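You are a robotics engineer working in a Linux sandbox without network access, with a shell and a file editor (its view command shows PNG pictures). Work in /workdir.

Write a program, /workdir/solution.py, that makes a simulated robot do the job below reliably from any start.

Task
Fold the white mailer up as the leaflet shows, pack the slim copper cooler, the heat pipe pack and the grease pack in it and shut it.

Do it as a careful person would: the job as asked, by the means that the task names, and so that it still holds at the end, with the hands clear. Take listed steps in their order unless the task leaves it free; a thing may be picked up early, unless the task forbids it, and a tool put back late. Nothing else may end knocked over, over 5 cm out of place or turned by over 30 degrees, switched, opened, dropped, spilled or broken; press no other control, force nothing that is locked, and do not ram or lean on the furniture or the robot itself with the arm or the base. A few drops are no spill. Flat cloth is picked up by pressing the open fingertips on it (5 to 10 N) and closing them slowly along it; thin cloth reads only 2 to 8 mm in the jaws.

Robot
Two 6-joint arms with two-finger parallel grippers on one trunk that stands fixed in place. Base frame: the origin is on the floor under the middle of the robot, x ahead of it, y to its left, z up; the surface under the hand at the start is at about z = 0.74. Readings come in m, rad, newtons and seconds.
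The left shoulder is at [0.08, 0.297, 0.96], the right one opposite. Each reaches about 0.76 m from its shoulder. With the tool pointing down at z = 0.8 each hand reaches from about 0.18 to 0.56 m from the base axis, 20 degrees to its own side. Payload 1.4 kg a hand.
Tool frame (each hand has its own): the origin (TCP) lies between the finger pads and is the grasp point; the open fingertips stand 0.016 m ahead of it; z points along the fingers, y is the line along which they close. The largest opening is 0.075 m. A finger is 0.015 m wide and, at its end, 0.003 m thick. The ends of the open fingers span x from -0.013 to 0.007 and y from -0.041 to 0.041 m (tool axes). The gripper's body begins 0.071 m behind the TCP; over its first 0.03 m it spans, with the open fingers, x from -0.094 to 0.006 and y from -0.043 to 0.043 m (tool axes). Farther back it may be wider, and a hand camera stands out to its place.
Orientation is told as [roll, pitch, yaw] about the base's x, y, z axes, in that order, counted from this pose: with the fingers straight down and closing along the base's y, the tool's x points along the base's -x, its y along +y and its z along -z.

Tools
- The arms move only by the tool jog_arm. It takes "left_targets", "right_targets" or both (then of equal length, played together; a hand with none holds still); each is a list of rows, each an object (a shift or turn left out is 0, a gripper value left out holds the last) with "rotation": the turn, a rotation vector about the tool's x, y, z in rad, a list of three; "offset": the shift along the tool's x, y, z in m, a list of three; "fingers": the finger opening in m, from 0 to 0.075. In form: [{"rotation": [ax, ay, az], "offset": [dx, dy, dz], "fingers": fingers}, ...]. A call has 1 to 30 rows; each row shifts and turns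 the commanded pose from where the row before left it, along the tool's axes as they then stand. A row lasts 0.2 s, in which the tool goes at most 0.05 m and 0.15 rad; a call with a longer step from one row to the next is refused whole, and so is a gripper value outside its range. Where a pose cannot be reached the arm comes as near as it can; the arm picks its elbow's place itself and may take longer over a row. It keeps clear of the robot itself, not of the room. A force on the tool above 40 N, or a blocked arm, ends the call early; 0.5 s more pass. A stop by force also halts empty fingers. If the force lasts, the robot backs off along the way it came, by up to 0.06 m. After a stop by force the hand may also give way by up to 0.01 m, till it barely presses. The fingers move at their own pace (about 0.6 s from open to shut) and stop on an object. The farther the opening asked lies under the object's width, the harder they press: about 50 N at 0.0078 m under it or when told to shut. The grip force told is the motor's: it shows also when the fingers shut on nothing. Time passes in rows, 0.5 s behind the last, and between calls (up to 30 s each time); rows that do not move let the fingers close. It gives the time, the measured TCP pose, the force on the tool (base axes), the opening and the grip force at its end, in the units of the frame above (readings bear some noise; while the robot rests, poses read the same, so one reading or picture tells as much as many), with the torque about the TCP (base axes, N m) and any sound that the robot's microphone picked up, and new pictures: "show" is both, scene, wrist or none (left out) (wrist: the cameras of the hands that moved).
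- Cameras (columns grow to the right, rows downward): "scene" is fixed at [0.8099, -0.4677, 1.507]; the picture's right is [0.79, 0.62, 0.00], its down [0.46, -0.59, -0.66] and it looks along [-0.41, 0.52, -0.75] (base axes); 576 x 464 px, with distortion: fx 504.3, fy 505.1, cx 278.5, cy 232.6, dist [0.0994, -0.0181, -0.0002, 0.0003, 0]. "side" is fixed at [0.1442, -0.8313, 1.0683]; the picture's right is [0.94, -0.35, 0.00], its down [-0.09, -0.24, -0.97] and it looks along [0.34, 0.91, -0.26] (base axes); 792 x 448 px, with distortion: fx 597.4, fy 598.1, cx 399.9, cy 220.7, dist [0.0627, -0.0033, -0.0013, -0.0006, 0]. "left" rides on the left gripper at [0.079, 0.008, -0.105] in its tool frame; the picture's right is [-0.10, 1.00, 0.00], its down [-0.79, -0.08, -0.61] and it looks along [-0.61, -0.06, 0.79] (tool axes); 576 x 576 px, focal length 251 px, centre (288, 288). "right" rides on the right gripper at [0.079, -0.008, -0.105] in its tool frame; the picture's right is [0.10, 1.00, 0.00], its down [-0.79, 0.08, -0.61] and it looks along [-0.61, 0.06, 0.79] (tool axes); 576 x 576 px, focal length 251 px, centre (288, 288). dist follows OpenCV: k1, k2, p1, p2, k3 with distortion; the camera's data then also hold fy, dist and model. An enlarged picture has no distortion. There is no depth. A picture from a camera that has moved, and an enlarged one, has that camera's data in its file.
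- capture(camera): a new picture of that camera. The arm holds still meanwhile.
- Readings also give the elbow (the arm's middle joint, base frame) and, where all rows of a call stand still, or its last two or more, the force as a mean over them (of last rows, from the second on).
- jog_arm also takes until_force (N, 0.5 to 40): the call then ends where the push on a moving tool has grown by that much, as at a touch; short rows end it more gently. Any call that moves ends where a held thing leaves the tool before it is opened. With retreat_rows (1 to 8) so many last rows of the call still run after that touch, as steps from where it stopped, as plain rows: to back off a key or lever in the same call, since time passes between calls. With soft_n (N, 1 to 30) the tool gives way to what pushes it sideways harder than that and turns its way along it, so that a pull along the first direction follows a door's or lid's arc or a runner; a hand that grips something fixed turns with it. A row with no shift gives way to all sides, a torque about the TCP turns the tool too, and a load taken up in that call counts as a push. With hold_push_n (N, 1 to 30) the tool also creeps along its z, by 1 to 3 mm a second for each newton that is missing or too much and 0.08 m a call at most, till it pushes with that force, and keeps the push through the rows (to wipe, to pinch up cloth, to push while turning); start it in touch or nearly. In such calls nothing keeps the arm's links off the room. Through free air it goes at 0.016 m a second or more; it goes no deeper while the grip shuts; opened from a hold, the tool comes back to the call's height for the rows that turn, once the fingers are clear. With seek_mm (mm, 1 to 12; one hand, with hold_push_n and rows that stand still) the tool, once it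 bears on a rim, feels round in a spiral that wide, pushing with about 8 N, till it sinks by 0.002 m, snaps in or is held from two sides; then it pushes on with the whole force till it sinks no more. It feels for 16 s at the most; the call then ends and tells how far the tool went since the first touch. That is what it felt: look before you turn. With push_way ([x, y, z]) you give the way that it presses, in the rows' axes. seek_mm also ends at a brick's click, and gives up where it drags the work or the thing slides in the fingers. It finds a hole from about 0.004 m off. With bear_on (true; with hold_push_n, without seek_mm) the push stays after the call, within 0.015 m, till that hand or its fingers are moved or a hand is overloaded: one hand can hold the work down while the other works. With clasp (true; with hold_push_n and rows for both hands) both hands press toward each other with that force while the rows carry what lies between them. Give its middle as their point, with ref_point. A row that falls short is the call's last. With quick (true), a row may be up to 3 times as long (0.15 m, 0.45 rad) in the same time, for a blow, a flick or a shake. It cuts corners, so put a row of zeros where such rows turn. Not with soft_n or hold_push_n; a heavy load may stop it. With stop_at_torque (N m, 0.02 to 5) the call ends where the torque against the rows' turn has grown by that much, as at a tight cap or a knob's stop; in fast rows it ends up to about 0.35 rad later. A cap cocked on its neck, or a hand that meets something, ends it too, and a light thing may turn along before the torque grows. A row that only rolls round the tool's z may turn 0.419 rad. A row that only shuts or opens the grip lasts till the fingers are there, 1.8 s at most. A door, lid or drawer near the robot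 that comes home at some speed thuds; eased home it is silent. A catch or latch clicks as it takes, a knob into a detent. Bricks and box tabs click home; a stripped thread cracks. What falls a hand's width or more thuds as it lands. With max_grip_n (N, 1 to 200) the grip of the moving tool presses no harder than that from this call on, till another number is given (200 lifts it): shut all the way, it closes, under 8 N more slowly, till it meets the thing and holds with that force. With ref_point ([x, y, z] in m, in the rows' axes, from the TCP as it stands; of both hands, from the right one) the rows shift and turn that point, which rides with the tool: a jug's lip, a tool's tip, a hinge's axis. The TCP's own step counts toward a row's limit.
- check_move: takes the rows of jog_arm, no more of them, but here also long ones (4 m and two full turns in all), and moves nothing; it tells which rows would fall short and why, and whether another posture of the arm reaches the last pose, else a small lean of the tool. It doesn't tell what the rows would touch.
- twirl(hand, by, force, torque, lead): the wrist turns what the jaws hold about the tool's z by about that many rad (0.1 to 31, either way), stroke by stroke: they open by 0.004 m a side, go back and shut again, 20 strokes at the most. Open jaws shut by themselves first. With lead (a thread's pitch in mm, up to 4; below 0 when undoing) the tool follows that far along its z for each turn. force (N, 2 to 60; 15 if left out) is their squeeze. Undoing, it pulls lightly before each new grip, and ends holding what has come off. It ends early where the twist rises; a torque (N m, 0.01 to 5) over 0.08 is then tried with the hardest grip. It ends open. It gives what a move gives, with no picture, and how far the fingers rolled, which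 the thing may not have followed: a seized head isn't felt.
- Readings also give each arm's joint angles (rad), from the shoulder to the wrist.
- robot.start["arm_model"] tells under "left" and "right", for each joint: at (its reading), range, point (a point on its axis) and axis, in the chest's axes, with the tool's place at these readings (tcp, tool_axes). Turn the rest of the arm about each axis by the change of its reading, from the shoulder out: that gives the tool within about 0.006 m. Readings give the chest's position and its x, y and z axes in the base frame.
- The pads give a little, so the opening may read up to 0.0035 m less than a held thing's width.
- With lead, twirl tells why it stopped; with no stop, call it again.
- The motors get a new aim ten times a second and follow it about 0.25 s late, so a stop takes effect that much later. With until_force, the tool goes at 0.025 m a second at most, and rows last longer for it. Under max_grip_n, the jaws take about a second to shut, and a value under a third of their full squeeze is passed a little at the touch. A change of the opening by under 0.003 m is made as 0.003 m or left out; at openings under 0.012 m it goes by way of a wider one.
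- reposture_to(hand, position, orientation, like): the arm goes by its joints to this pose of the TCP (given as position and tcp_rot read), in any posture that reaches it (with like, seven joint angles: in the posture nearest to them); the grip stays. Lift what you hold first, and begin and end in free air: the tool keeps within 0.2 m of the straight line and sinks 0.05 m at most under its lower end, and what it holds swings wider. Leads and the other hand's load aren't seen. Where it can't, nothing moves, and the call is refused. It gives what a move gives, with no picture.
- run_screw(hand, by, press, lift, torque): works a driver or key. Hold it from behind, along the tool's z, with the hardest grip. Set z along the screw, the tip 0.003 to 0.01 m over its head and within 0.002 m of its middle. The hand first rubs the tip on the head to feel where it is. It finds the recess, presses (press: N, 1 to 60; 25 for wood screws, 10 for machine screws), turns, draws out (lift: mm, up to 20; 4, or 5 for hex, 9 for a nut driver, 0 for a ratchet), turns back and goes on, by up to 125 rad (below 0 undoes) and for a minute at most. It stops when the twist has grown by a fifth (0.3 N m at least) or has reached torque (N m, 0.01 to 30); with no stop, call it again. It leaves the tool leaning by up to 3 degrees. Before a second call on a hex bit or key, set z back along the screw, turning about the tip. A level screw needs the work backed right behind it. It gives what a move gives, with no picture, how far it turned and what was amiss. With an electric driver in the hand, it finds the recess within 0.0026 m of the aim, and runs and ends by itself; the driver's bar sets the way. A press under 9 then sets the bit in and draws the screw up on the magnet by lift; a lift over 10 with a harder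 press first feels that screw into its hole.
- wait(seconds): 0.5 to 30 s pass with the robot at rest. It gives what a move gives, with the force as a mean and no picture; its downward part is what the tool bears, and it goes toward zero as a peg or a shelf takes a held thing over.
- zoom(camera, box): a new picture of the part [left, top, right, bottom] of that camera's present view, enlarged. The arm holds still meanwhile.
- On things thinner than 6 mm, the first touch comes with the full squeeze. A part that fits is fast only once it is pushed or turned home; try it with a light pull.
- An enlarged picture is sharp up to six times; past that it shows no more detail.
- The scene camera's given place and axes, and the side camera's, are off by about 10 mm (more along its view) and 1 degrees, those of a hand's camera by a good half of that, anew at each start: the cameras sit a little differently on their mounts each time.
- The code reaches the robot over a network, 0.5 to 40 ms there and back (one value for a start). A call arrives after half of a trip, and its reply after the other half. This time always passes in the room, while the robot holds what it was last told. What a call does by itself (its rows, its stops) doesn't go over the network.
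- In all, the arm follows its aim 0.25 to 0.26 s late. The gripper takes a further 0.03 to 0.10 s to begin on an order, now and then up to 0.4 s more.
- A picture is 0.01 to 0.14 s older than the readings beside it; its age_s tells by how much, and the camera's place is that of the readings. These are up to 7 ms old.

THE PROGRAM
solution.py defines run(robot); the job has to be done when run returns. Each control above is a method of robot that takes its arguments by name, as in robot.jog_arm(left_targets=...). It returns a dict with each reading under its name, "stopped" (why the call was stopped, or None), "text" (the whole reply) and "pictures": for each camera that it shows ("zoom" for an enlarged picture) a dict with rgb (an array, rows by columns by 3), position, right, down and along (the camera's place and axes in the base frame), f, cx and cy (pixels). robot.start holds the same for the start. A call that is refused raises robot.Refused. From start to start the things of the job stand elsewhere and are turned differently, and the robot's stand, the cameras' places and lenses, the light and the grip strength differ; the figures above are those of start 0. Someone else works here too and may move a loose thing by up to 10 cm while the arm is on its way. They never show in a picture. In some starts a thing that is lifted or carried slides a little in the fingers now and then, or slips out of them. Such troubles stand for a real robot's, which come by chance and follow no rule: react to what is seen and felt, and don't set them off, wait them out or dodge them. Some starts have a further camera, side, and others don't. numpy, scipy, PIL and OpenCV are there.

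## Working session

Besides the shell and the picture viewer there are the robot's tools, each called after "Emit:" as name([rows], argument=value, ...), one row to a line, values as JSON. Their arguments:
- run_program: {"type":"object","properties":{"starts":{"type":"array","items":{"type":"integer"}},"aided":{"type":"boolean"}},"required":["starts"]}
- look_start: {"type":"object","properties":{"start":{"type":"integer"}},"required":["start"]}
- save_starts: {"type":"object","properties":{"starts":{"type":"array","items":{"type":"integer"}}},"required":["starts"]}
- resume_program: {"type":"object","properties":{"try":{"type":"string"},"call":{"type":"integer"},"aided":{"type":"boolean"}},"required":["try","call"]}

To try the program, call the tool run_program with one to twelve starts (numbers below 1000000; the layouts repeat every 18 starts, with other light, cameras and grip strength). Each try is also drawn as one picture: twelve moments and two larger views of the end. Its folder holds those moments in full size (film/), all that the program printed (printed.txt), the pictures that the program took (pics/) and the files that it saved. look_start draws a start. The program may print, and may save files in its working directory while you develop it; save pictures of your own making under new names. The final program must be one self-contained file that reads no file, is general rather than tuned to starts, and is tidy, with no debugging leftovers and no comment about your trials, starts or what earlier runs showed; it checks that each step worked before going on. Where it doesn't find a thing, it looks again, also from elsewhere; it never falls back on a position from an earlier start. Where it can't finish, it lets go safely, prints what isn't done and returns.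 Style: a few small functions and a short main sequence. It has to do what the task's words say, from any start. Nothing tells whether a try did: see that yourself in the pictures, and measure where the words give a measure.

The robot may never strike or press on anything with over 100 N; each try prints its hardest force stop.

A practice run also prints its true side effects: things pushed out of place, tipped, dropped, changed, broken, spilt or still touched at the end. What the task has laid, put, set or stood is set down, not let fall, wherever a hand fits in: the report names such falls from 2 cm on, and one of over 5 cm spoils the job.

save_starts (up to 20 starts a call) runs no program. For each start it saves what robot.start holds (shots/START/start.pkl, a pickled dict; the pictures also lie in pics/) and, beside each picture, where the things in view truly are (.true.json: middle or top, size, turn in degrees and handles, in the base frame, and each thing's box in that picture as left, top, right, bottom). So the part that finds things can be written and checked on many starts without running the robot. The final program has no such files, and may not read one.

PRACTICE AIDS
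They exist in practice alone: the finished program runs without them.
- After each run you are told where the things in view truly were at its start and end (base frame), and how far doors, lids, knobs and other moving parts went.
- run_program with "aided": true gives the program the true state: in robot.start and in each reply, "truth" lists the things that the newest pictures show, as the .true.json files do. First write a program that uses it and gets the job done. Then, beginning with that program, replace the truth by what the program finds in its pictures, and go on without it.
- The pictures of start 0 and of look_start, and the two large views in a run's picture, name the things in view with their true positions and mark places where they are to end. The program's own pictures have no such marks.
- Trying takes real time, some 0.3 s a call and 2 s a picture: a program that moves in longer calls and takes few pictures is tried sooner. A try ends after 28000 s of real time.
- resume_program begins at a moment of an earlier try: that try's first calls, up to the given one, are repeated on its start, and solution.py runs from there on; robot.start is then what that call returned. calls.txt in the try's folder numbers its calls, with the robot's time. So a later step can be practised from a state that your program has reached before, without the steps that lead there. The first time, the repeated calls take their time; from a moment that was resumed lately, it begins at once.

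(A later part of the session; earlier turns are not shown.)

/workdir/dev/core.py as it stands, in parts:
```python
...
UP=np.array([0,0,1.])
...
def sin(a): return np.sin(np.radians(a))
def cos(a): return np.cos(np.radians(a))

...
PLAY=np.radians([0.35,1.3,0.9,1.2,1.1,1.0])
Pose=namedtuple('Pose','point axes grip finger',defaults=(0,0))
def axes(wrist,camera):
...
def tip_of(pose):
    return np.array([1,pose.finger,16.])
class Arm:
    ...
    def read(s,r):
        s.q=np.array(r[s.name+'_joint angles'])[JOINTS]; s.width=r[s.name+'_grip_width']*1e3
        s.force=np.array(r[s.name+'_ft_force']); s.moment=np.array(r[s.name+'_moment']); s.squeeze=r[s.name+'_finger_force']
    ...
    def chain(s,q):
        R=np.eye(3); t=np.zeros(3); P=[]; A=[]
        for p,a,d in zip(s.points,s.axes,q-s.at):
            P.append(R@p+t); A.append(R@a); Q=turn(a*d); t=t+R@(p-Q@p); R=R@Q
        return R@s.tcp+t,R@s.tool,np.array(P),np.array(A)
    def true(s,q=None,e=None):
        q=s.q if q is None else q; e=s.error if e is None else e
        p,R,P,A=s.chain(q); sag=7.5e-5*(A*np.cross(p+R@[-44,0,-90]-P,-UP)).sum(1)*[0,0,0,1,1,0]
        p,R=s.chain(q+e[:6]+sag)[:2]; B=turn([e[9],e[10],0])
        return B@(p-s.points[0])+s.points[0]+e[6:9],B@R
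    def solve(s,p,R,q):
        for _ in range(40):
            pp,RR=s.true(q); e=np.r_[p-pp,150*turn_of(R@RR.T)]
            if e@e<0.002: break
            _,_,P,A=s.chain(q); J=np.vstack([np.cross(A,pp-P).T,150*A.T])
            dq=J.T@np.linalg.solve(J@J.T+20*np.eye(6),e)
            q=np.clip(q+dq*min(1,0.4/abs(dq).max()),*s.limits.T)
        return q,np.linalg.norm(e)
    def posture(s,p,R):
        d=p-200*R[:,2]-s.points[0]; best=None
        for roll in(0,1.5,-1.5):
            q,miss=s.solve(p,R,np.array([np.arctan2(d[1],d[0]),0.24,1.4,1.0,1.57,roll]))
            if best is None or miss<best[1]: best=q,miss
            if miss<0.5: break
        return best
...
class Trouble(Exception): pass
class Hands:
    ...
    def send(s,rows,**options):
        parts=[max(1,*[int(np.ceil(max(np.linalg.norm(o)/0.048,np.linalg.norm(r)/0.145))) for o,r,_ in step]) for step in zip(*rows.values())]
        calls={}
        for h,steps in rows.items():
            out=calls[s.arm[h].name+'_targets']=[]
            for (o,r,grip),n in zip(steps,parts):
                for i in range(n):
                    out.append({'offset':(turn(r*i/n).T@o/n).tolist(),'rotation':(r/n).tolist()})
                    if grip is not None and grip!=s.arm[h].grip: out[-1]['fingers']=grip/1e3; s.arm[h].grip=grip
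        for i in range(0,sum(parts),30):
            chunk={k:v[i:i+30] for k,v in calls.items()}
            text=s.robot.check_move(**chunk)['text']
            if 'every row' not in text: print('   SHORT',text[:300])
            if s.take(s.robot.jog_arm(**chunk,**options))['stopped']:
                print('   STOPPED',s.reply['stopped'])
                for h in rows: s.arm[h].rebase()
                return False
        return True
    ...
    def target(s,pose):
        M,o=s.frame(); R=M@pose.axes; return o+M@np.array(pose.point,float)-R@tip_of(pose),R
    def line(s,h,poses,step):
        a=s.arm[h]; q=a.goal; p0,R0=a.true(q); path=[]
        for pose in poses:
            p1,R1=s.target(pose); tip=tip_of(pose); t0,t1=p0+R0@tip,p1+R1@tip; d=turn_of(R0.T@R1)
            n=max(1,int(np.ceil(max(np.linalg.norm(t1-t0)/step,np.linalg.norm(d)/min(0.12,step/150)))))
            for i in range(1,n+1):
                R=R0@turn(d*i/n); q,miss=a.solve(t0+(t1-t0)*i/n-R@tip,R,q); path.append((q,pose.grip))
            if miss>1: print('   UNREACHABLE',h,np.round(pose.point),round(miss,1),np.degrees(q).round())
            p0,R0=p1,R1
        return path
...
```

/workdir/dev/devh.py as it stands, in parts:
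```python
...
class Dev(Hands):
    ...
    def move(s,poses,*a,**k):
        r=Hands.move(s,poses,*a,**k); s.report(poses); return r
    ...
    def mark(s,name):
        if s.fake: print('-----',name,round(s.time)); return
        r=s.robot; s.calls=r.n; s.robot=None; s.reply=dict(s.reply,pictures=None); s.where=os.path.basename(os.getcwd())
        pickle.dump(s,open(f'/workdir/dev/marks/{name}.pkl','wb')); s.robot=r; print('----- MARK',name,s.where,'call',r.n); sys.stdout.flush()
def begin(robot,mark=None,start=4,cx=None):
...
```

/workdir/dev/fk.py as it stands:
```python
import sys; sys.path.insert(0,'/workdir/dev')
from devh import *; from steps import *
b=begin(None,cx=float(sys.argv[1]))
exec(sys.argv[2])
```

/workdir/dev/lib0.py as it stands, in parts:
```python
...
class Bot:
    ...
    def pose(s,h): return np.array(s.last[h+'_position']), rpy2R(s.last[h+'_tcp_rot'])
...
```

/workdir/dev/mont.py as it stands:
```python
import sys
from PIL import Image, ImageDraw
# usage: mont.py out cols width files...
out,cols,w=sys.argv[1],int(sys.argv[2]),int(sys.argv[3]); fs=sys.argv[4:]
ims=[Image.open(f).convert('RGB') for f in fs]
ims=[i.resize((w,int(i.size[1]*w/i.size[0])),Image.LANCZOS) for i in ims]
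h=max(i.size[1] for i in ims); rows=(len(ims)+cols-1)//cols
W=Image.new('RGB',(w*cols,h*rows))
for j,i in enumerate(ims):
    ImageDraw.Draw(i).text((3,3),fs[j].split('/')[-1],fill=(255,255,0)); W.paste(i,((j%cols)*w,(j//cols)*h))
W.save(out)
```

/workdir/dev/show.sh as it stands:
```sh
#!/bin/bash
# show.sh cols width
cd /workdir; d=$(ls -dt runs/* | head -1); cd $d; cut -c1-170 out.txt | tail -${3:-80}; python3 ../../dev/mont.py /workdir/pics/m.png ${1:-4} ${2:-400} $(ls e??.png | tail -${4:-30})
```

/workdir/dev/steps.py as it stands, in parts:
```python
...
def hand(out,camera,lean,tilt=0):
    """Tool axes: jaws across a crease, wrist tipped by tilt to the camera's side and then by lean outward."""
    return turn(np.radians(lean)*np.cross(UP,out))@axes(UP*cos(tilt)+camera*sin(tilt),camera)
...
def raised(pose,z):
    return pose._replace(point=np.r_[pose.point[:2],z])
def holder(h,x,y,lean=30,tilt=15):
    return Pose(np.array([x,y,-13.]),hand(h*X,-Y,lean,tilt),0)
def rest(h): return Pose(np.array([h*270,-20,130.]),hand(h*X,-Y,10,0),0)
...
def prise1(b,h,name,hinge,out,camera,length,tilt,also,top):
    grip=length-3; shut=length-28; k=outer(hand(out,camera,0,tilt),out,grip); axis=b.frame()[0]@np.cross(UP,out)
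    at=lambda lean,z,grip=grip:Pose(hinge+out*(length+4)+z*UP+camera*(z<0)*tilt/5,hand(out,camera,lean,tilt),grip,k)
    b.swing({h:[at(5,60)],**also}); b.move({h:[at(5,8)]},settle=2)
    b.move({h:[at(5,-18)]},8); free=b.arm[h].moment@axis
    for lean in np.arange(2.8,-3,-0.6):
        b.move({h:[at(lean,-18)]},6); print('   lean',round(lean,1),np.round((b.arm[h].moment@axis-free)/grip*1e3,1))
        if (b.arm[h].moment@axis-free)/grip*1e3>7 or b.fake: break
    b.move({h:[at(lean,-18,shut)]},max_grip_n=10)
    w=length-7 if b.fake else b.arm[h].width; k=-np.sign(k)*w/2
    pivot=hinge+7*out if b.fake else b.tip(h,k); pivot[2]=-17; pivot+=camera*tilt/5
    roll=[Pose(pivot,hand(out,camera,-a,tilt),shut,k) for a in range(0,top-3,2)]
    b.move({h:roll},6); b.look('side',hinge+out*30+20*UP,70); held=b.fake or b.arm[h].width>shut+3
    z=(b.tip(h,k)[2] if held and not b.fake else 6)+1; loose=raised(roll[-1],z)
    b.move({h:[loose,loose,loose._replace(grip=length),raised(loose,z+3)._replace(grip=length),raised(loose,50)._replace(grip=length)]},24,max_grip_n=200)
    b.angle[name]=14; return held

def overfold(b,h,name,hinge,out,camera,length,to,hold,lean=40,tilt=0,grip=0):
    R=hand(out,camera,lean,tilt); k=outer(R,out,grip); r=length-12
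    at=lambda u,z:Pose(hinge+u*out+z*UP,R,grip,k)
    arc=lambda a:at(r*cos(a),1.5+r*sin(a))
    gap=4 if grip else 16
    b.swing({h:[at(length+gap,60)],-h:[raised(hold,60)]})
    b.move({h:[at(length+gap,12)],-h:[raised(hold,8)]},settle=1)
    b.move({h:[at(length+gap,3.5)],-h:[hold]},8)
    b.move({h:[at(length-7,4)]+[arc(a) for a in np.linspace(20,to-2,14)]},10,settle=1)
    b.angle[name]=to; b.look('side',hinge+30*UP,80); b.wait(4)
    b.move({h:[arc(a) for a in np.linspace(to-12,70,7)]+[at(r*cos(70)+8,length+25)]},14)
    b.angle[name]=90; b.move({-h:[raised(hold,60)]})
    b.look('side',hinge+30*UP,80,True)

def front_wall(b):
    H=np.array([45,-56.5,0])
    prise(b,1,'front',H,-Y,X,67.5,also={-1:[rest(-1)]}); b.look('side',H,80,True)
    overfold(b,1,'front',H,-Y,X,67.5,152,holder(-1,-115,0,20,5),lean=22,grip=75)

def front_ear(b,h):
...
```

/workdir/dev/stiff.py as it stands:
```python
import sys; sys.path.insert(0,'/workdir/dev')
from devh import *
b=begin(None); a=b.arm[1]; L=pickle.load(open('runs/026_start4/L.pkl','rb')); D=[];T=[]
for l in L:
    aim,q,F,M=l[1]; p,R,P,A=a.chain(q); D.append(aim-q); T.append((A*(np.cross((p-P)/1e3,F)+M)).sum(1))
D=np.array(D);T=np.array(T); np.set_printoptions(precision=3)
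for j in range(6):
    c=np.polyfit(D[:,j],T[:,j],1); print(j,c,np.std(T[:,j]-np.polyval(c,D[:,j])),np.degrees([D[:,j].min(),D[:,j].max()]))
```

View /workdir/pics/m.png

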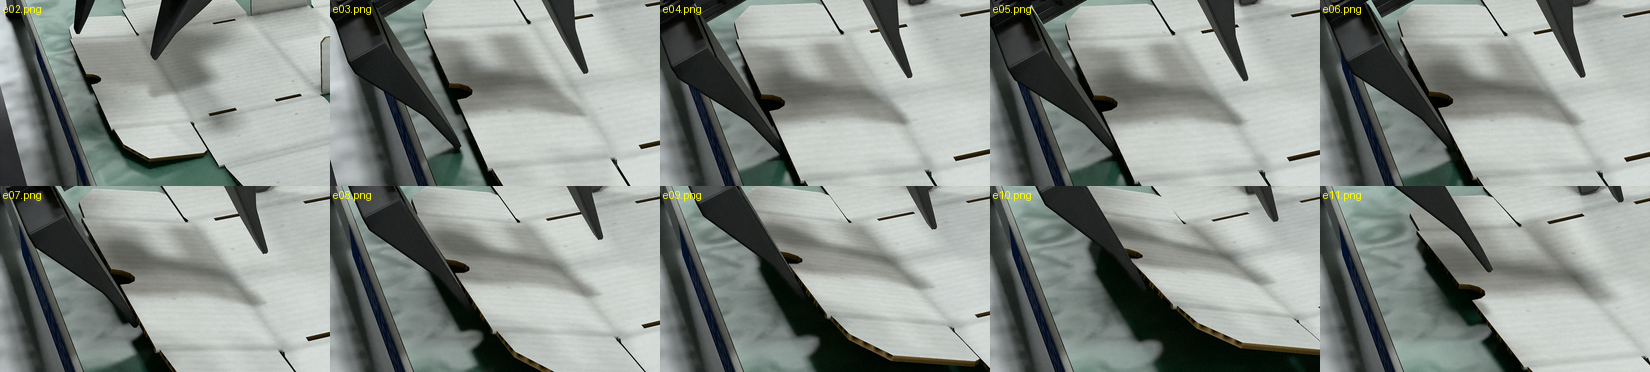

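```bash
cd /workdir; python3 - <<'E'
s=open('dev/steps.py').read()
s=s.replace("""raised(loose,z+3)._replace(grip=length),raised(loose,50)._replace(grip=length)]},24,max_grip_n=200)
""","""raised(loose,z+3)._replace(grip=length)]},24)
    b.move({h:[raised(loose,55)._replace(grip=length)]},30,max_grip_n=200)
""")
s=s.replace("H=np.array([45,-56.5,0])","H=np.array([70,-56.5,0])").replace("holder(-1,-115,0,20,5)","holder(-1,-45,-30,25,10)")
open('dev/steps.py','w').write(s)
E
python3 dev/fk.py 359 "b.angle['back ear',1]=b.angle['back ear',-1]=90; front_wall(b)" | grep -E ":|---|UNR"
cat > solution.py <<'E'
import sys; sys.path.insert(0,'/workdir/dev')
from devh import *; from steps import *
def run(robot):
    b=begin(robot,'sl')
    front_wall(b); b.mark('fw'); front_ear(b,1); b.mark('fe1'); front_ear(b,-1); b.mark('fe2')
E
```

```text
R [  70. -128.   60.] q [67, 19, 121, 28, 110, -24] ARM:28
L [-45. -30.  60.] q [32, 18, 128, 8, 75, 38] ARM:28
R [  70. -128.   12.] q [67, 26, 124, 18, 110, -23] F:6(f+1 t4) BEAM:1(rail) ARM:28
L [-45. -30.   8.] q [32, 28, 131, -4, 75, 38] ARM:28
R [  70. -128.    4.] q [67, 28, 124, 16, 110, -23] BEAM:1(rail) ARM:32
L [-45. -30. -13.] q [32, 32, 131, -9, 75, 38] ARM:32
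R [70. -8. 29.] q [50, 33, 108, 22, 107, -41] ARM:17
L [-45. -30.  60.] q [32, 18, 128, 8, 75, 38] ARM:27
```

Emit:
resume_program(try="028_start4", call=124)

```text
start 4: the program ran to its end; ended at 203 s after 81 calls; force stops 0; side effects: none; picture: runs/030_start4/film.png
truly, at the start (base frame, m): white mailer middle [0.359, 0.013, 0.741], turned -90.0 degrees; slim copper cooler middle [0.464, 0.322, 0.748], turned 128.0 degrees; white mailer inside top [0.363, 0.013, 0.743], turned -90.0 degrees; heat pipe pack middle [0.448, -0.297, 0.748], turned -32.0 degrees; grease pack middle [0.633, 0.233, 0.748], turned -173.0 degrees; white mailer right outer wall middle [0.358, -0.115, 0.741], turned to -0.0 degrees (shut 90.0, open 0.0); white mailer right front ear middle [0.269, -0.101, 0.741], turned to -0.0 degrees (shut 90.0, open 0.0); white mailer right wall top middle [0.358, -0.152, 0.741], turned to 0.0 degrees (shut 90.0, open 0.0); white mailer right inner wall middle [0.358, -0.189, 0.741], turned to 0.0 degrees (shut 90.0, open 0.0); white mailer right back ear middle [0.448, -0.103, 0.741], turned to 0.0 degrees (shut 90.0, open 0.0); white mailer front wall middle [0.269, 0.014, 0.741], turned to 0.0 degrees (shut 90.0, open 0.0); white mailer back wall middle [0.45, 0.012, 0.741], turned to -0.0 degrees (shut 90.0, open 0.0); white mailer right lid wing middle [0.538, -0.096, 0.741], turned to 0.0 degrees (shut 90.0, open 0.0); white mailer left front ear middle [0.271, 0.129, 0.741], turned to -0.0 degrees (shut 90.0, open 0.0); white mailer lid middle [0.539, 0.011, 0.741], turned to -0.0 degrees (shut 90.0, open 0.0); white mailer left outer wall middle [0.361, 0.14, 0.741], turned to -0.0 degrees (shut 90.0, open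 0.0)
truly, at the end (base frame, m): white mailer middle [0.363, 0.005, 0.742], turned -89.0 degrees; slim copper cooler middle [0.464, 0.322, 0.748], turned 128.0 degrees; white mailer inside top [0.367, 0.005, 0.743], turned -89.0 degrees; heat pipe pack middle [0.448, -0.297, 0.748], turned -32.0 degrees; grease pack middle [0.633, 0.233, 0.748], turned -173.0 degrees; white mailer left outer wall middle [0.362, 0.133, 0.742], turned to 0.1 degrees (shut 90.0, open 0.0); white mailer left front ear middle [0.274, 0.119, 0.748], turned to -0.9 degrees (shut 90.0, open 0.0); white mailer left wall top middle [0.362, 0.17, 0.742], turned to -0.8 degrees (shut 90.0, open 0.0); white mailer left inner wall middle [0.361, 0.206, 0.747], turned to 9.7 degrees (shut 90.0, open 0.0); white mailer right back ear middle [0.453, -0.083, 0.767], turned to 91.7 degrees (shut 90.0, open 0.0); white mailer front wall middle [0.274, 0.004, 0.748], turned to 11.5 degrees (shut 90.0, open 0.0); white mailer back wall middle [0.454, 0.006, 0.742], turned to -0.0 degrees (shut 90.0, open 0.0); white mailer right outer wall middle [0.365, -0.122, 0.742], turned to 0.1 degrees (shut 90.0, open 0.0); white mailer left back ear middle [0.452, 0.095, 0.767], turned to 91.4 degrees (shut 90.0, open 0.0); white mailer right front ear middle [0.276, -0.111, 0.748], turned to 0.0 degrees (shut 90.0, open 0.0); white mailer right wall top middle [0.365, -0.16, 0.742], turned to -1.0 degrees (shut 90.0, open 0.0)
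truly, parts that move: white mailer right outer wall turns from 90 (shut) to 0 (open) degrees: -0 at the start, -0 to 0.1 on the way, 0.1 at the end; white mailer right front ear turns from 90 (shut) to 0 (open) degrees: -0 at the start, -0 to -0 on the way, 0 at the end; white mailer right wall top turns from 90 (shut) to 0 (open) degrees: 0 at the start, -1.1 to 0 on the way, -1 at the end; white mailer right inner wall turns from 90 (shut) to 0 (open) degrees: 0 at the start, 0 to 8.3 on the way, 8.3 at the end; white mailer right back ear turns from 90 (shut) to 0 (open) degrees: 0 at the start, 0 to 91.7 on the way, 91.7 at the end; white mailer front wall turns from 90 (shut) to 0 (open) degrees: 0 at the start, 0 to 31.6 on the way, 11.5 at the end; white mailer back wall turns from 90 (shut) to 0 (open) degrees: -0 at the start, -0 to -0 on the way, -0 at the end; white mailer right lid wing turns from 90 (shut) to 0 (open) degrees: 0 at the start, 0 to 0 on the way, 0 at the end
```

```bash
cd /workdir; dev/show.sh 5 330 60 10 | sed -E 's/(be|i|t)[+-]=-?[0-9]+ //g'
```

```text
R [  70. -128.   60.] e [-6.7  1.1  2. ] F [ 1. -1.  3.] w 64.6/0 t 122
L [-270.  -20.  130.] e [-0.5 -5.2 -1.5] F [-0.  7. -1.] w 0.0/45 t 122
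R [  70. -128.    8.] e [-1.8  0.7  1.1] F [ 6. -3.  1.] w 64.6/0 t 125
R [  70. -128.  -18.] e [ 1.8 -2.5 16.9] F [ 0. -1. 18.] w 64.6/0 t 126
R [  70. -128.  -18.] e [ 1.1 -1.8 17.1] F [ 5. -4. 15.] w 64.6/0 t 127
   lean 2.8 6.0
R [  70. -128.  -18.] e [ 1.7 -2.2 16.7] F [ 5. -6. 14.] w 64.6/0 t 128
   lean 2.2 15.7
R [  70. -128.  -18.] e [ 0.7 -0.4 17. ] F [ 1. -6. 14.] w 59.7/10 t 134
R [ 70. -66. -17.] e [ 1.1  1.6 21.9] F [ 4. -7. 11.] w 59.7/10 t 138
  >> e01  |
R [ 70. -66.   9.] e [-0.2  1.5  0. ] F [-2.  1. -4.] w 67.6/0 t 140
R [ 70. -66.  55.] e [-0.4  1.7 -1.1] F [-1. -0. -3.] w 67.6/0 t 141
  >> e02  |
R [  70. -128.   60.] e [ 2.1 -2.7 -1.5] F [-6.  2. -2.] w 74.7/0 t 143
L [-45. -30.  60.] e [ 0.4 -4.8  0. ] F [-1.  0.  4.] w 0.0/44 t 143
R [  70. -128.   12.] e [ 3.2 -0.1 -1.2] F [ 1. -2. -4.] w 74.7/0 t 145
L [-45. -30.   8.] e [ 0.2 -2.7 -1.1] F [-2. -4.  2.] w 0.0/45 t 145
R [  70. -128.    4.] e [ 2.1 -1.8 -0.1] F [ 0. -1.  4.] w 74.7/0 t 147
L [-45. -30. -13.] e [10.8  0.1 15.5] F [-4. -2. 15.] w 0.0/45 t 147
   SHORT right hand would fall short: row 1 (row 1: the arm would meet the other arm; short by 0.003 m and 0.035 rad; no clear posture reaches the last pose from here; it
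R [70. -8. 29.] e [ 0.8 -1.3  1.6] F [ 5. -6.  2.] w 74.7/0 t 152
  >> e03  |
R [ 70. -83.  92.] e [ 3.3 -3.8  5. ] F [ 0.  1. -5.] w 74.7/0 t 159
L [-45. -30.  60.] e [ 6.3 -5.4  3.5] F [-1.  0. -5.] w 0.0/45 t 160
  >> e04  |
----- MARK fw 030_start4 call 167
R [122. -84. 110.] e [ 2.7 -1.6  5.1] F [-4.  5.  0.] w 0.0/44 t 163
L [-35.  10. 110.] e [-1.9 -2.7  0.2] F [-5. -7. -1.] w 0.0/44 t 163
R [122. -84.  18.] e [-2.4 -2.4  2.9] F [2. 2. 4.] w 0.0/44 t 166
L [-35.  10.   8.] e [-1.   1.4  0.5] F [-4. -6.  2.] w 0.0/45 t 166
L [-35.  10. -13.] e [ 0.5 -0.3 14.6] F [-3. -3. 13.] w 0.0/45 t 167
R [ 52. -40.  18.] e [-1.1 -5.6  4. ] F [ 2. -2.  2.] w 0.0/44 t 172
  >> e05  |
R [107. -23.  18.] e [ 0.1 -6.9  3. ] F [-3.  5. -4.] w 0.0/44 t 179
R [113. -27. 110.] e [-0.9 -1.5  5.9] F [-2. -1. -4.] w 0.0/45 t 181
L [-35.  10. 110.] e [-1.2 -1.9 -1.2] F [ 0.  0. -4.] w 0.0/45 t 181
  >> e06  |
----- MARK fe1 030_start4 call 186
L [-122.  -84.  110.] e [-0.1  0.4  0.9] F [ 3.  5. -0.] w 0.0/44 t 185
R [ 35.  10. 110.] e [-1.4 -6.3  4.3] F [ 6. -8. -1.] w 0.0/44 t 185
L [-122.  -84.   18.] e [ 1.3 -0.4 -0.7] F [-0. -1. -4.] w 0.0/45 t 188
R [35. 10.  8.] e [-1.3 -0.1  2.4] F [ 1. -0.  3.] w 0.0/45 t 188
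R [ 35.  10. -13.] e [-1.3 -3.3 15.3] F [ 1. -0. 11.] w 0.0/44 t 189
L [-52. -40.  18.] e [-0.7 -0.4  0.5] F [-2. -6.  3.] w 0.0/44 t 194
  >> e07  |
L [-107.  -23.   18.] e [-1.2 -5.1 -3.6] F [ 2.  5. -5.] w 0.0/44 t 201
L [-113.  -27.  110.] e [ 0.8 -3.  -0.6] F [ 2. -0. -4.] w 0.0/45 t 203
R [ 35.  10. 110.] e [ 2.6 -1.   1.6] F [-0.  1. -3.] w 0.0/44 t 203
  >> e08  |
----- MARK fe2 030_start4 call 205
```

View /workdir/pics/m.png

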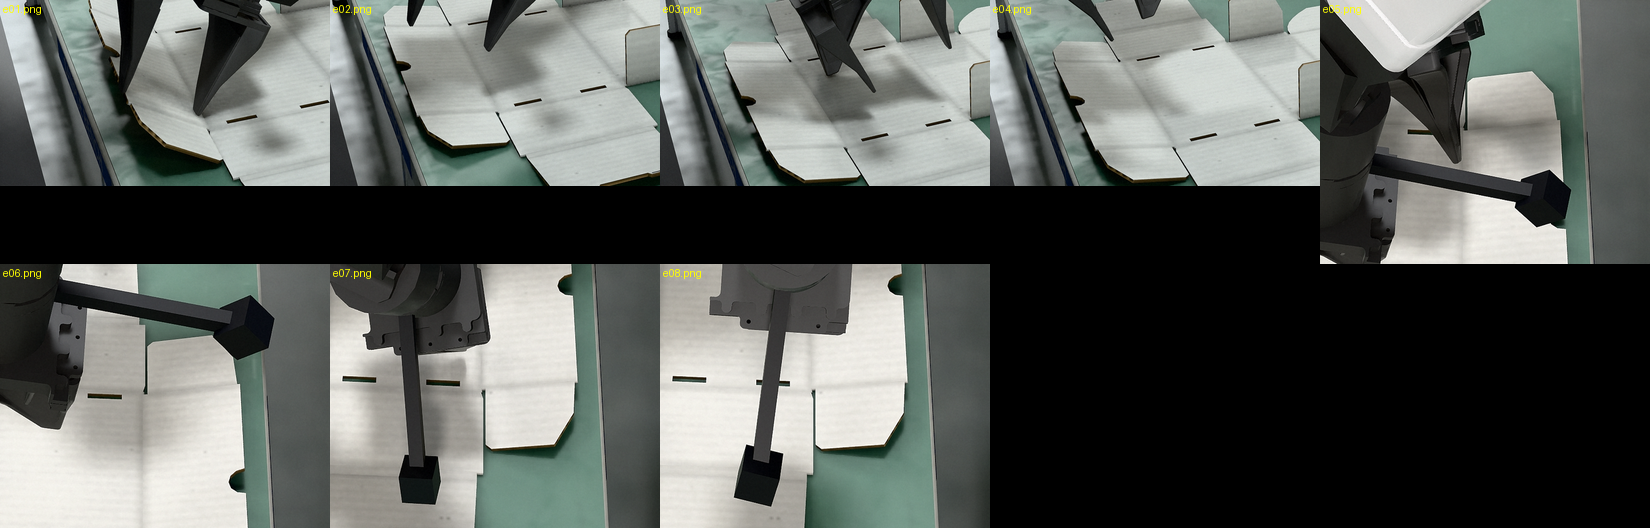

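```bash
cd /workdir; python3 - <<'E'
s=open('dev/core.py').read()
s=s.replace("Pose=namedtuple('Pose','point axes grip finger',defaults=(0,0))","STIFFNESS=np.array([80,80,80,14,12,12])*1e3\nPose=namedtuple('Pose','point axes grip finger press',defaults=(0,0,0))")
s=s.replace("""            p1,R1=s.target(pose); tip=tip_of(pose); t0,t1""","""            p1,R1=s.target(pose); tip=tip_of(pose)
            if pose.press: p1,R1=a.pressing(p1,R1,tip,-pose.press*UP,q)
            t0,t1""")
s=s.replace("    def posture(s,p,R):","""    def pressing(s,p,R,tip,force,q):
        \"\"\"The pose to command so that the soft joints put this force on the fingertip.\"\"\"
        q=s.solve(p,R,q)[0]; _,_,P,A=s.chain(q)
        return s.true(q+np.cross(A,p+R@tip-P)@force/STIFFNESS)
    def posture(s,p,R):""")
open('dev/core.py','w').write(s)
s=open('dev/steps.py').read()
s=s.replace("return Pose(np.array([x,y,-13.]),hand(h*X,-Y,lean,tilt),0)","return Pose(np.array([x,y,3.]),hand(h*X,-Y,lean,tilt),0,0,10)")
s=s.replace("return pose._replace(point=np.r_[pose.point[:2],z])","return pose._replace(point=np.r_[pose.point[:2],z],press=0)")
s=s.replace("arc=lambda a:at(r*cos(a),1.5+r*sin(a))\n    gap","arc=lambda a:at((r-np.interp(a,[50,90],[grip/12,0]))*cos(a),1.5+(r-np.interp(a,[50,90],[grip/12,0]))*sin(a))\n    gap")
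s=s.replace("b.move({h:[at(length-7,4)]+","b.move({h:[at(length-7-grip/25,4)]+")
s=s.replace("overfold(b,1,'front',H,-Y,X,67.5,152,holder(-1,-45,-30,25,10),lean=22","overfold(b,1,'front',H+12*X,-Y,X,67.5,152,holder(-1,-55,-30,22,14),lean=27")
open('dev/steps.py','w').write(s)
E
python3 dev/fk.py 359 "b.angle['back ear',1]=b.angle['back ear',-1]=90; front_wall(b); a=b.arm[-1]; p=holder(-1,-45,-30,25,10); b.move({-1:[p]}); print(b.tip(-1))" | grep -E ":|---|UNR|^\["
```

```text
R [  82. -128.   60.] q [69, 16, 126, 25, 115, -22] BEAM:9(f+1 t72) ARM:43
L [-55. -30.  60.] q [33, 15, 131, 6, 80, 39] ARM:43
R [  82. -128.   12.] q [69, 24, 129, 13, 115, -22] F:7(f+1 t4) BEAM:-7(rail) ARM:44
L [-55. -30.   8.] q [33, 25, 134, -7, 80, 39] ARM:44
R [  82. -128.    4.] q [69, 26, 129, 11, 115, -22] BEAM:-7(rail)
L [-55. -30.   3.] q [33, 28, 136, -5, 82, 38] F:-1(f-1 t20) fe-:-1(f+1 t28)
L [-55. -30.  60.] q [33, 15, 131, 6, 80, 39] ARM:42
L [-45. -30.   3.] q [32, 31, 132, -3, 78, 37] F:-1(f-1 t52) fe-:-1(f+1 t44)
[-69.3 -52.9 -20.1]
```

Emit:
resume_program(try="028_start4", call=124, aided=true)

```text
start 4: the program ran to its end; ended at 208 s after 81 calls; force stops 0; side effects: none; picture: runs/031_start4/film.png
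truly, at the start (base frame, m): white mailer middle [0.359, 0.013, 0.741], turned -90.0 degrees; slim copper cooler middle [0.464, 0.322, 0.748], turned 128.0 degrees; white mailer inside top [0.363, 0.013, 0.743], turned -90.0 degrees; heat pipe pack middle [0.448, -0.297, 0.748], turned -32.0 degrees; grease pack middle [0.633, 0.233, 0.748], turned -173.0 degrees; white mailer right outer wall middle [0.358, -0.115, 0.741], turned to -0.0 degrees (shut 90.0, open 0.0); white mailer right front ear middle [0.269, -0.101, 0.741], turned to -0.0 degrees (shut 90.0, open 0.0); white mailer right wall top middle [0.358, -0.152, 0.741], turned to 0.0 degrees (shut 90.0, open 0.0); white mailer right inner wall middle [0.358, -0.189, 0.741], turned to 0.0 degrees (shut 90.0, open 0.0); white mailer right back ear middle [0.448, -0.103, 0.741], turned to 0.0 degrees (shut 90.0, open 0.0); white mailer front wall middle [0.269, 0.014, 0.741], turned to 0.0 degrees (shut 90.0, open 0.0); white mailer back wall middle [0.45, 0.012, 0.741], turned to -0.0 degrees (shut 90.0, open 0.0); white mailer right lid wing middle [0.538, -0.096, 0.741], turned to 0.0 degrees (shut 90.0, open 0.0); white mailer left front ear middle [0.271, 0.129, 0.741], turned to -0.0 degrees (shut 90.0, open 0.0); white mailer lid middle [0.539, 0.011, 0.741], turned to -0.0 degrees (shut 90.0, open 0.0); white mailer left outer wall middle [0.361, 0.14, 0.741], turned to -0.0 degrees (shut 90.0, open 0.0)
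truly, at the end (base frame, m): white mailer middle [0.357, 0.016, 0.742], turned -91.0 degrees; slim copper cooler middle [0.464, 0.322, 0.748], turned 128.0 degrees; white mailer inside top [0.361, 0.016, 0.743], turned -91.0 degrees; heat pipe pack middle [0.448, -0.297, 0.748], turned -32.0 degrees; grease pack middle [0.633, 0.233, 0.748], turned -173.0 degrees; white mailer left outer wall middle [0.36, 0.144, 0.742], turned to 0.1 degrees (shut 90.0, open 0.0); white mailer left front ear middle [0.271, 0.133, 0.747], turned to 0.1 degrees (shut 90.0, open 0.0); white mailer left wall top middle [0.361, 0.181, 0.742], turned to -0.9 degrees (shut 90.0, open 0.0); white mailer left inner wall middle [0.361, 0.217, 0.747], turned to 9.7 degrees (shut 90.0, open 0.0); white mailer left back ear middle [0.448, 0.104, 0.767], turned to 91.4 degrees (shut 90.0, open 0.0); white mailer front wall middle [0.268, 0.018, 0.747], turned to 10.2 degrees (shut 90.0, open 0.0); white mailer right back ear middle [0.445, -0.075, 0.767], turned to 91.7 degrees (shut 90.0, open 0.0); white mailer back wall middle [0.448, 0.014, 0.742], turned to -0.0 degrees (shut 90.0, open 0.0); white mailer right outer wall middle [0.355, -0.111, 0.742], turned to 0.1 degrees (shut 90.0, open 0.0); white mailer left lid wing middle [0.539, 0.12, 0.742], turned to 0.2 degrees (shut 90.0, open 0.0); white mailer right front ear middle [0.266, -0.097, 0.747], turned to 0.0 degrees (shut 90.0, open 0.0)
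truly, parts that move: white mailer right outer wall turns from 90 (shut) to 0 (open) degrees: -0 at the start, -0 to 0.1 on the way, 0.1 at the end; white mailer right front ear turns from 90 (shut) to 0 (open) degrees: -0 at the start, -0 to -0 on the way, 0 at the end; white mailer right wall top turns from 90 (shut) to 0 (open) degrees: 0 at the start, -1.1 to 0 on the way, -1.1 at the end; white mailer right inner wall turns from 90 (shut) to 0 (open) degrees: 0 at the start, 0 to 8.2 on the way, 8.2 at the end; white mailer right back ear turns from 90 (shut) to 0 (open) degrees: 0 at the start, 0 to 91.7 on the way, 91.7 at the end; white mailer front wall turns from 90 (shut) to 0 (open) degrees: 0 at the start, 0 to 31.6 on the way, 10.2 at the end; white mailer back wall turns from 90 (shut) to 0 (open) degrees: -0 at the start, -0 to -0 on the way, -0 at the end; white mailer right lid wing turns from 90 (shut) to 0 (open) degrees: 0 at the start, 0 to 0 on the way, 0 at the end
```

```bash
cd /workdir; dev/show.sh 4 400 44 10 | sed -E 's/(be|i|t)[+-]=-?[0-9]+ //g'
```

```text
R [  70. -128.  -18.] e [ 0.7 -0.4 17. ] F [ 1. -6. 14.] w 59.7/10 t 134
R [ 70. -66. -17.] e [ 1.1  1.6 21.9] F [ 4. -7. 11.] w 59.7/10 t 138
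  >> e01 F=32 | ([0.357, 0.016, 0.741], -91.0, 0)
R [ 70. -66.   9.] e [-0.2  1.5  0. ] F [-1.  1. -4.] w 67.6/0 t 140
R [ 70. -66.  55.] e [ 0.1  2.2 -0.6] F [-0. -1. -3.] w 67.6/0 t 141
  >> e02 F=10 | ([0.357, 0.016, 0.742], -91.0, 0)
R [  82. -128.   60.] e [ 2.3 -2.7 -2.4] F [-5.  2. -2.] w 74.7/0 t 143
L [-55. -30.  60.] e [ 0.6 -4.5  0. ] F [-0.  1.  5.] w 0.0/44 t 143
   SHORT right hand would fall short: row 1, 2, 3 (row 1: the arm would meet the robot's body; short by 0.027 m and 0.035 rad; no clear posture reaches the last pose from
   SHORT right hand would fall short: row 1 (row 1: the arm would meet the robot's body; short by 0.046 m and 0.052 rad; no clear posture reaches the last pose from here;
R [  82. -128.   12.] e [ 1.7 -0.5 45. ] F [-5.  3. -2.] w 74.7/0 t 145
L [-55. -30.   8.] e [-4.9 -9.7 -1.4] F [ 0. -0.  2.] w 0.0/44 t 145
R [  82. -128.    4.] e [-4.8  2.3 88.5] F [ 0.  1. -2.] w 74.7/0 t 147
L [-55. -30.   3.] e [-25.  -31.7   9.6] F [ 0. -0.  2.] w 0.0/45 t 147
R [82. -8. 29.] e [ 17.4 -16.   13.9] F [-1. -1.  3.] w 74.7/0 t 152
  >> e03 F=10 | ([0.357, 0.016, 0.742], -91.0, 0)
R [ 82. -83.  92.] e [ -7.8   3.3 102.4] F [-0.  1. -4.] w 74.7/0 t 160
L [-55. -30.  60.] e [ 2.2 -1.5 34.4] F [ 0.  1. -3.] w 0.0/45 t 162
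  >> e04 F=10 | ([0.357, 0.016, 0.742], -91.0, 0)
----- MARK fw 031_start4 call 167
R [122. -84. 110.] e [ -4.1   0.9 103.9] F [-2.  4.  2.] w 0.0/44 t 165
L [-35.  10. 110.] e [-1.7 -0.4 34.7] F [-4. -6. -1.] w 0.0/44 t 165
R [122. -84.  18.] e [ 21.5 -44.5  14.2] F [-1. -2.  3.] w 0.0/45 t 168
L [-35.  10.   8.] e [-2.7 -3.3  0.2] F [0. 1. 3.] w 0.0/44 t 168
L [-35.  10.   3.] e [-24.8 -29.5   4.1] F [ 1.  2. -1.] w 0.0/45 t 169
R [ 52. -40.  18.] e [ 16.2 -29.6   8.7] F [0. 1. 4.] w 0.0/44 t 175
  >> e05 F=10 | ([0.357, 0.016, 0.742], -91.0, 0)
R [107. -23.  18.] e [ -7.1   3.7 105.8] F [-3.  6. -1.] w 0.0/45 t 182
R [113. -27. 110.] e [ -4.8   2.8 106.1] F [-3. -1. -4.] w 0.0/44 t 184
L [-35.  10. 110.] e [ 0.6  0.1 34.7] F [-0.  0. -4.] w 0.0/45 t 184
  >> e06 F=10 | ([0.357, 0.016, 0.742], -91.0, 0)
----- MARK fe1 031_start4 call 186
L [-122.  -84.  110.] e [ 0.5  1.  35.7] F [3. 6. 1.] w 0.0/44 t 188
R [ 35.  10. 110.] e [ -0.9  -0.2 110. ] F [ 7. -7. -4.] w 0.0/45 t 188
L [-122.  -84.   18.] e [-2.3 -7.7  3.1] F [-0.  0.  5.] w 0.0/44 t 192
R [35. 10.  8.] e [ 20.  -29.4   3.6] F [ 1. -0.  3.] w 0.0/45 t 192
R [35. 10.  3.] e [ 17.4 -16.   79.5] F [-2.  2.  2.] w 0.0/44 t 194
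L [-52. -40.  18.] e [-2.9 -3.9  2.8] F [0. 0. 3.] w 0.0/44 t 199
  >> e07 F=10 | ([0.357, 0.016, 0.742], -91.0, 0)
L [-107.  -23.   18.] e [ 0.8 -1.8 32.7] F [ 2.  5. -4.] w 0.0/44 t 206
L [-113.  -27.  110.] e [ 2.2 -0.5 35. ] F [ 2.  0. -5.] w 0.0/44 t 208
R [ 35.  10. 110.] e [ -3.4   4.9 109.6] F [-1.  0. -4.] w 0.0/44 t 208
  >> e08 F=10 | ([0.357, 0.016, 0.742], -91.0, 0)
----- MARK fe2 031_start4 call 205
```

View /workdir/pics/m.png

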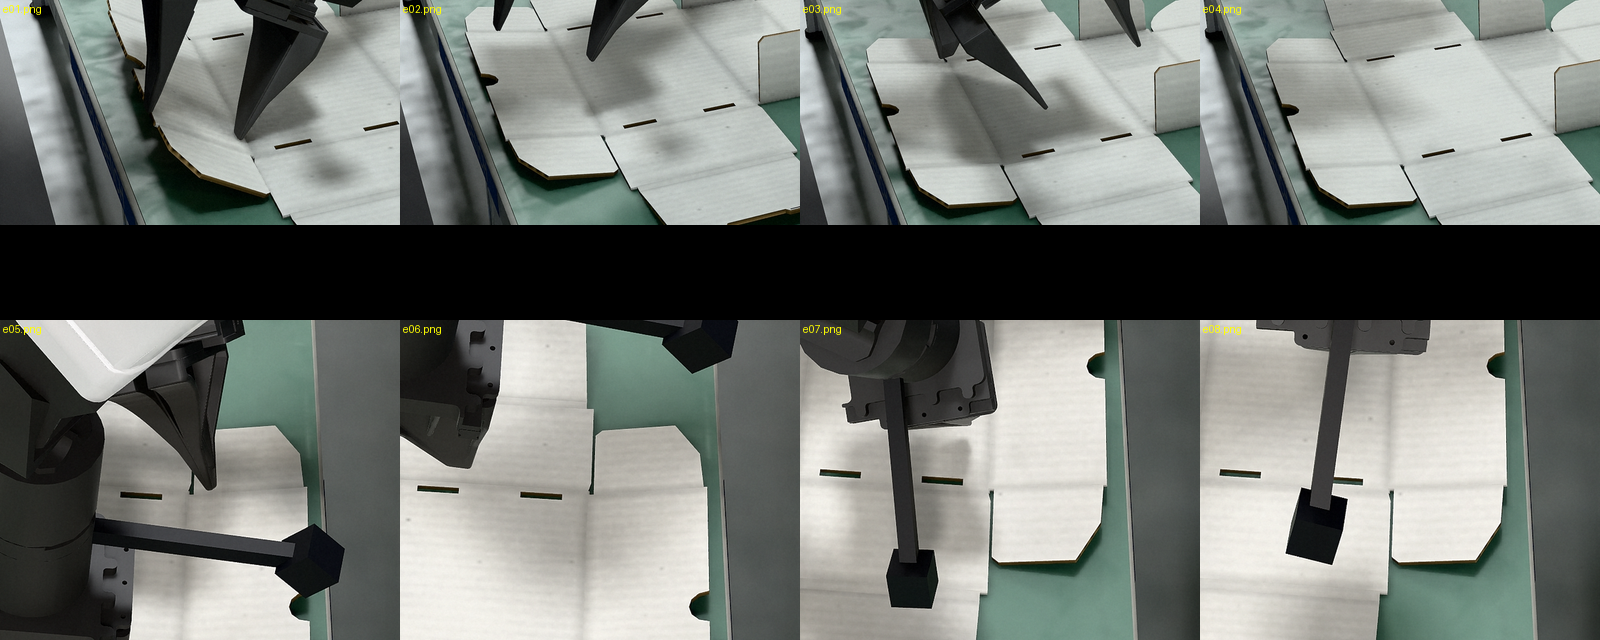

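```bash
cd /workdir; cat >> dev/stiff.py <<'E'
np.set_printoptions(precision=2)
for i in list(range(22,34))+[36,40]: print(i,np.degrees(D[i]),T[i],L[i][1][2],L[i][1][3])
E
python3 dev/stiff.py | tail -14
```

```text
22 [ 0.07  0.68  1.16 -1.71 -0.9  -0.3 ] [ 0.17 -0.84 -0.33  0.27 -0.16  0.1 ] [-0.3, 0.6, 3.4] [-0.09, 0.12, -0.04]
23 [ 0.14 -1.5   0.73 -1.2   0.93 -0.21] [-0.36 -0.18 -1.68 -1.2   0.13  0.07] [5.2, 0.8, -2.4] [0.01, 0.13, -0.03]
24 [ 0.1  -1.43 -1.19  1.25  0.65 -0.15] [-0.14  1.34  0.79 -0.12  0.12 -0.03] [-0.3, -0.5, -4.6] [0.11, -0.08, -0.02]
25 [ 0.12  1.16  0.6  -0.95 -0.91 -0.21] [-0.29 -1.   -0.54  0.15  0.15  0.03] [0.5, -0.7, 3.6] [-0.16, 0.1, -0.03]
26 [ 0.15  1.61  0.7  -1.38 -0.91 -0.12] [-0.26 -1.88 -0.94  0.25  0.11  0.06] [0.3, -0.6, 6.6] [-0.23, 0.06, -0.05]
27 [ 0.07  2.48  0.88 -2.43 -0.91 -0.04] [-0.01 -2.69 -1.1   0.57 -0.02  0.06] [-0.5, -0.2, 10.0] [-0.32, 0.11, -0.01]
28 [ 0.11  3.36  1.02 -3.58 -0.9   0.04] [ 0.02 -3.38 -0.75  1.21 -0.06  0.11] [-2.6, -0.7, 13.9] [-0.42, 0.11, -0.06]
29 [ 0.03  4.32  1.14 -4.6  -0.9   0.01] [-0.2  -4.53 -1.11  1.51  0.13 -0.  ] [-2.9, -1.8, 18.3] [-0.6, 0.12, 0.02]
30 [ 0.09  4.12 -0.07 -2.81  0.53  0.52] [-0.13 -3.17  0.62  2.11  0.17 -0.16] [-6.3, -3.0, 15.4] [-0.4, -0.07, 0.07]
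31 [ 0.32  3.93  0.02 -3.03  0.82  0.56] [-0.04 -2.92  0.58  1.94  0.14 -0.13] [-5.9, -2.5, 14.1] [-0.37, -0.1, 0.05]
32 [ 0.15  3.64  0.36 -3.36  0.42  0.3 ] [ 0.29 -3.24  0.25  1.86 -0.03 -0.05] [-5.6, -1.2, 14.8] [-0.37, -0.08, 0.02]
33 [ 0.15  3.77  0.01 -3.    0.47  0.34] [ 0.06 -2.96  0.38  1.9   0.1  -0.16] [-5.1, -2.0, 14.1] [-0.35, 0.04, 0.09]
36 [ 1.09  4.04  0.19 -2.73  2.25  1.48] [-1.3  -3.38  0.28  1.84 -0.02 -0.36] [-4.6, -6.4, 14.9] [0.57, 0.01, 0.11]
40 [ 1.04  4.45  0.88 -3.64  2.11  1.8 ] [-1.14 -5.19 -1.56  1.25 -0.18 -0.29] [-1.9, -4.7, 18.4] [0.72, 0.01, 0.07]
```

```bash
cd /workdir; sed -i 's/STIFFNESS=np.array(\[80,80,80,14,12,12\])/STIFFNESS=np.array([80,70,70,30,20,20])/' dev/core.py
sed -i 's/hand(h\*X,-Y,lean,tilt),0,0,10)/hand(h*X,-Y,lean,tilt),0,0,8)/; s/holder(-1,-55,-30,22,14),lean=27/holder(-1,-60,-20,20,8),lean=20/' dev/steps.py
python3 - <<'E'
s=open('/workdir/dev/core.py').read()
s=s.replace("if 'every row' not in text: print('   SHORT',text[:300])","if 'every row' not in text: raise Trouble(text[:200])")
open('/workdir/dev/core.py','w').write(s)
E
python3 dev/fk.py 357 "b.angle['back ear',1]=b.angle['back ear',-1]=90; front_wall(b)
for p in (holder(-1,-45,-30,25,10),holder(-1,-60,-20,20,8),holder(-1,-25,35,15,15),holder(-1,-35,10,12,8)): b.move({-1:[p]}); print(b.tip(-1)-p.point)" | grep -E ":|---|UNR|^\["
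```

```text
R [  82. -128.   12.] q [65, 25, 126, 17, 108, -25] F:6(f+1 t4) BEAM:1(rail)
R [  82. -128.    4.] q [65, 26, 127, 15, 108, -25] BEAM:1(rail)
R [82. -8. 29.] q [48, 32, 109, 22, 105, -42] be+:1(f-1 t0) ARM:43
L [-60. -20.  60.] q [30, 20, 123, 16, 78, 35] ARM:41
L [-45. -30.   3.] q [32, 31, 133, -5, 76, 38] F:-1(f+1 t24) fe-:-1(f+1 t52)
[-15.8 -17.6 -18.7]
L [-60. -20.   3.] q [30, 32, 127, 4, 79, 35] F:5(rail) fe-:5(rail)
[-14.2 -16.9 -17.6]
L [-25.  35.   3.] q [35, 39, 113, 8, 88, 38] ARM:32
[-16.8 -21.2 -24.5]
L [-35.  10.   3.] q [35, 39, 111, 17, 86, 37] ARM:31
[-14.7 -17.3 -20.5]
```

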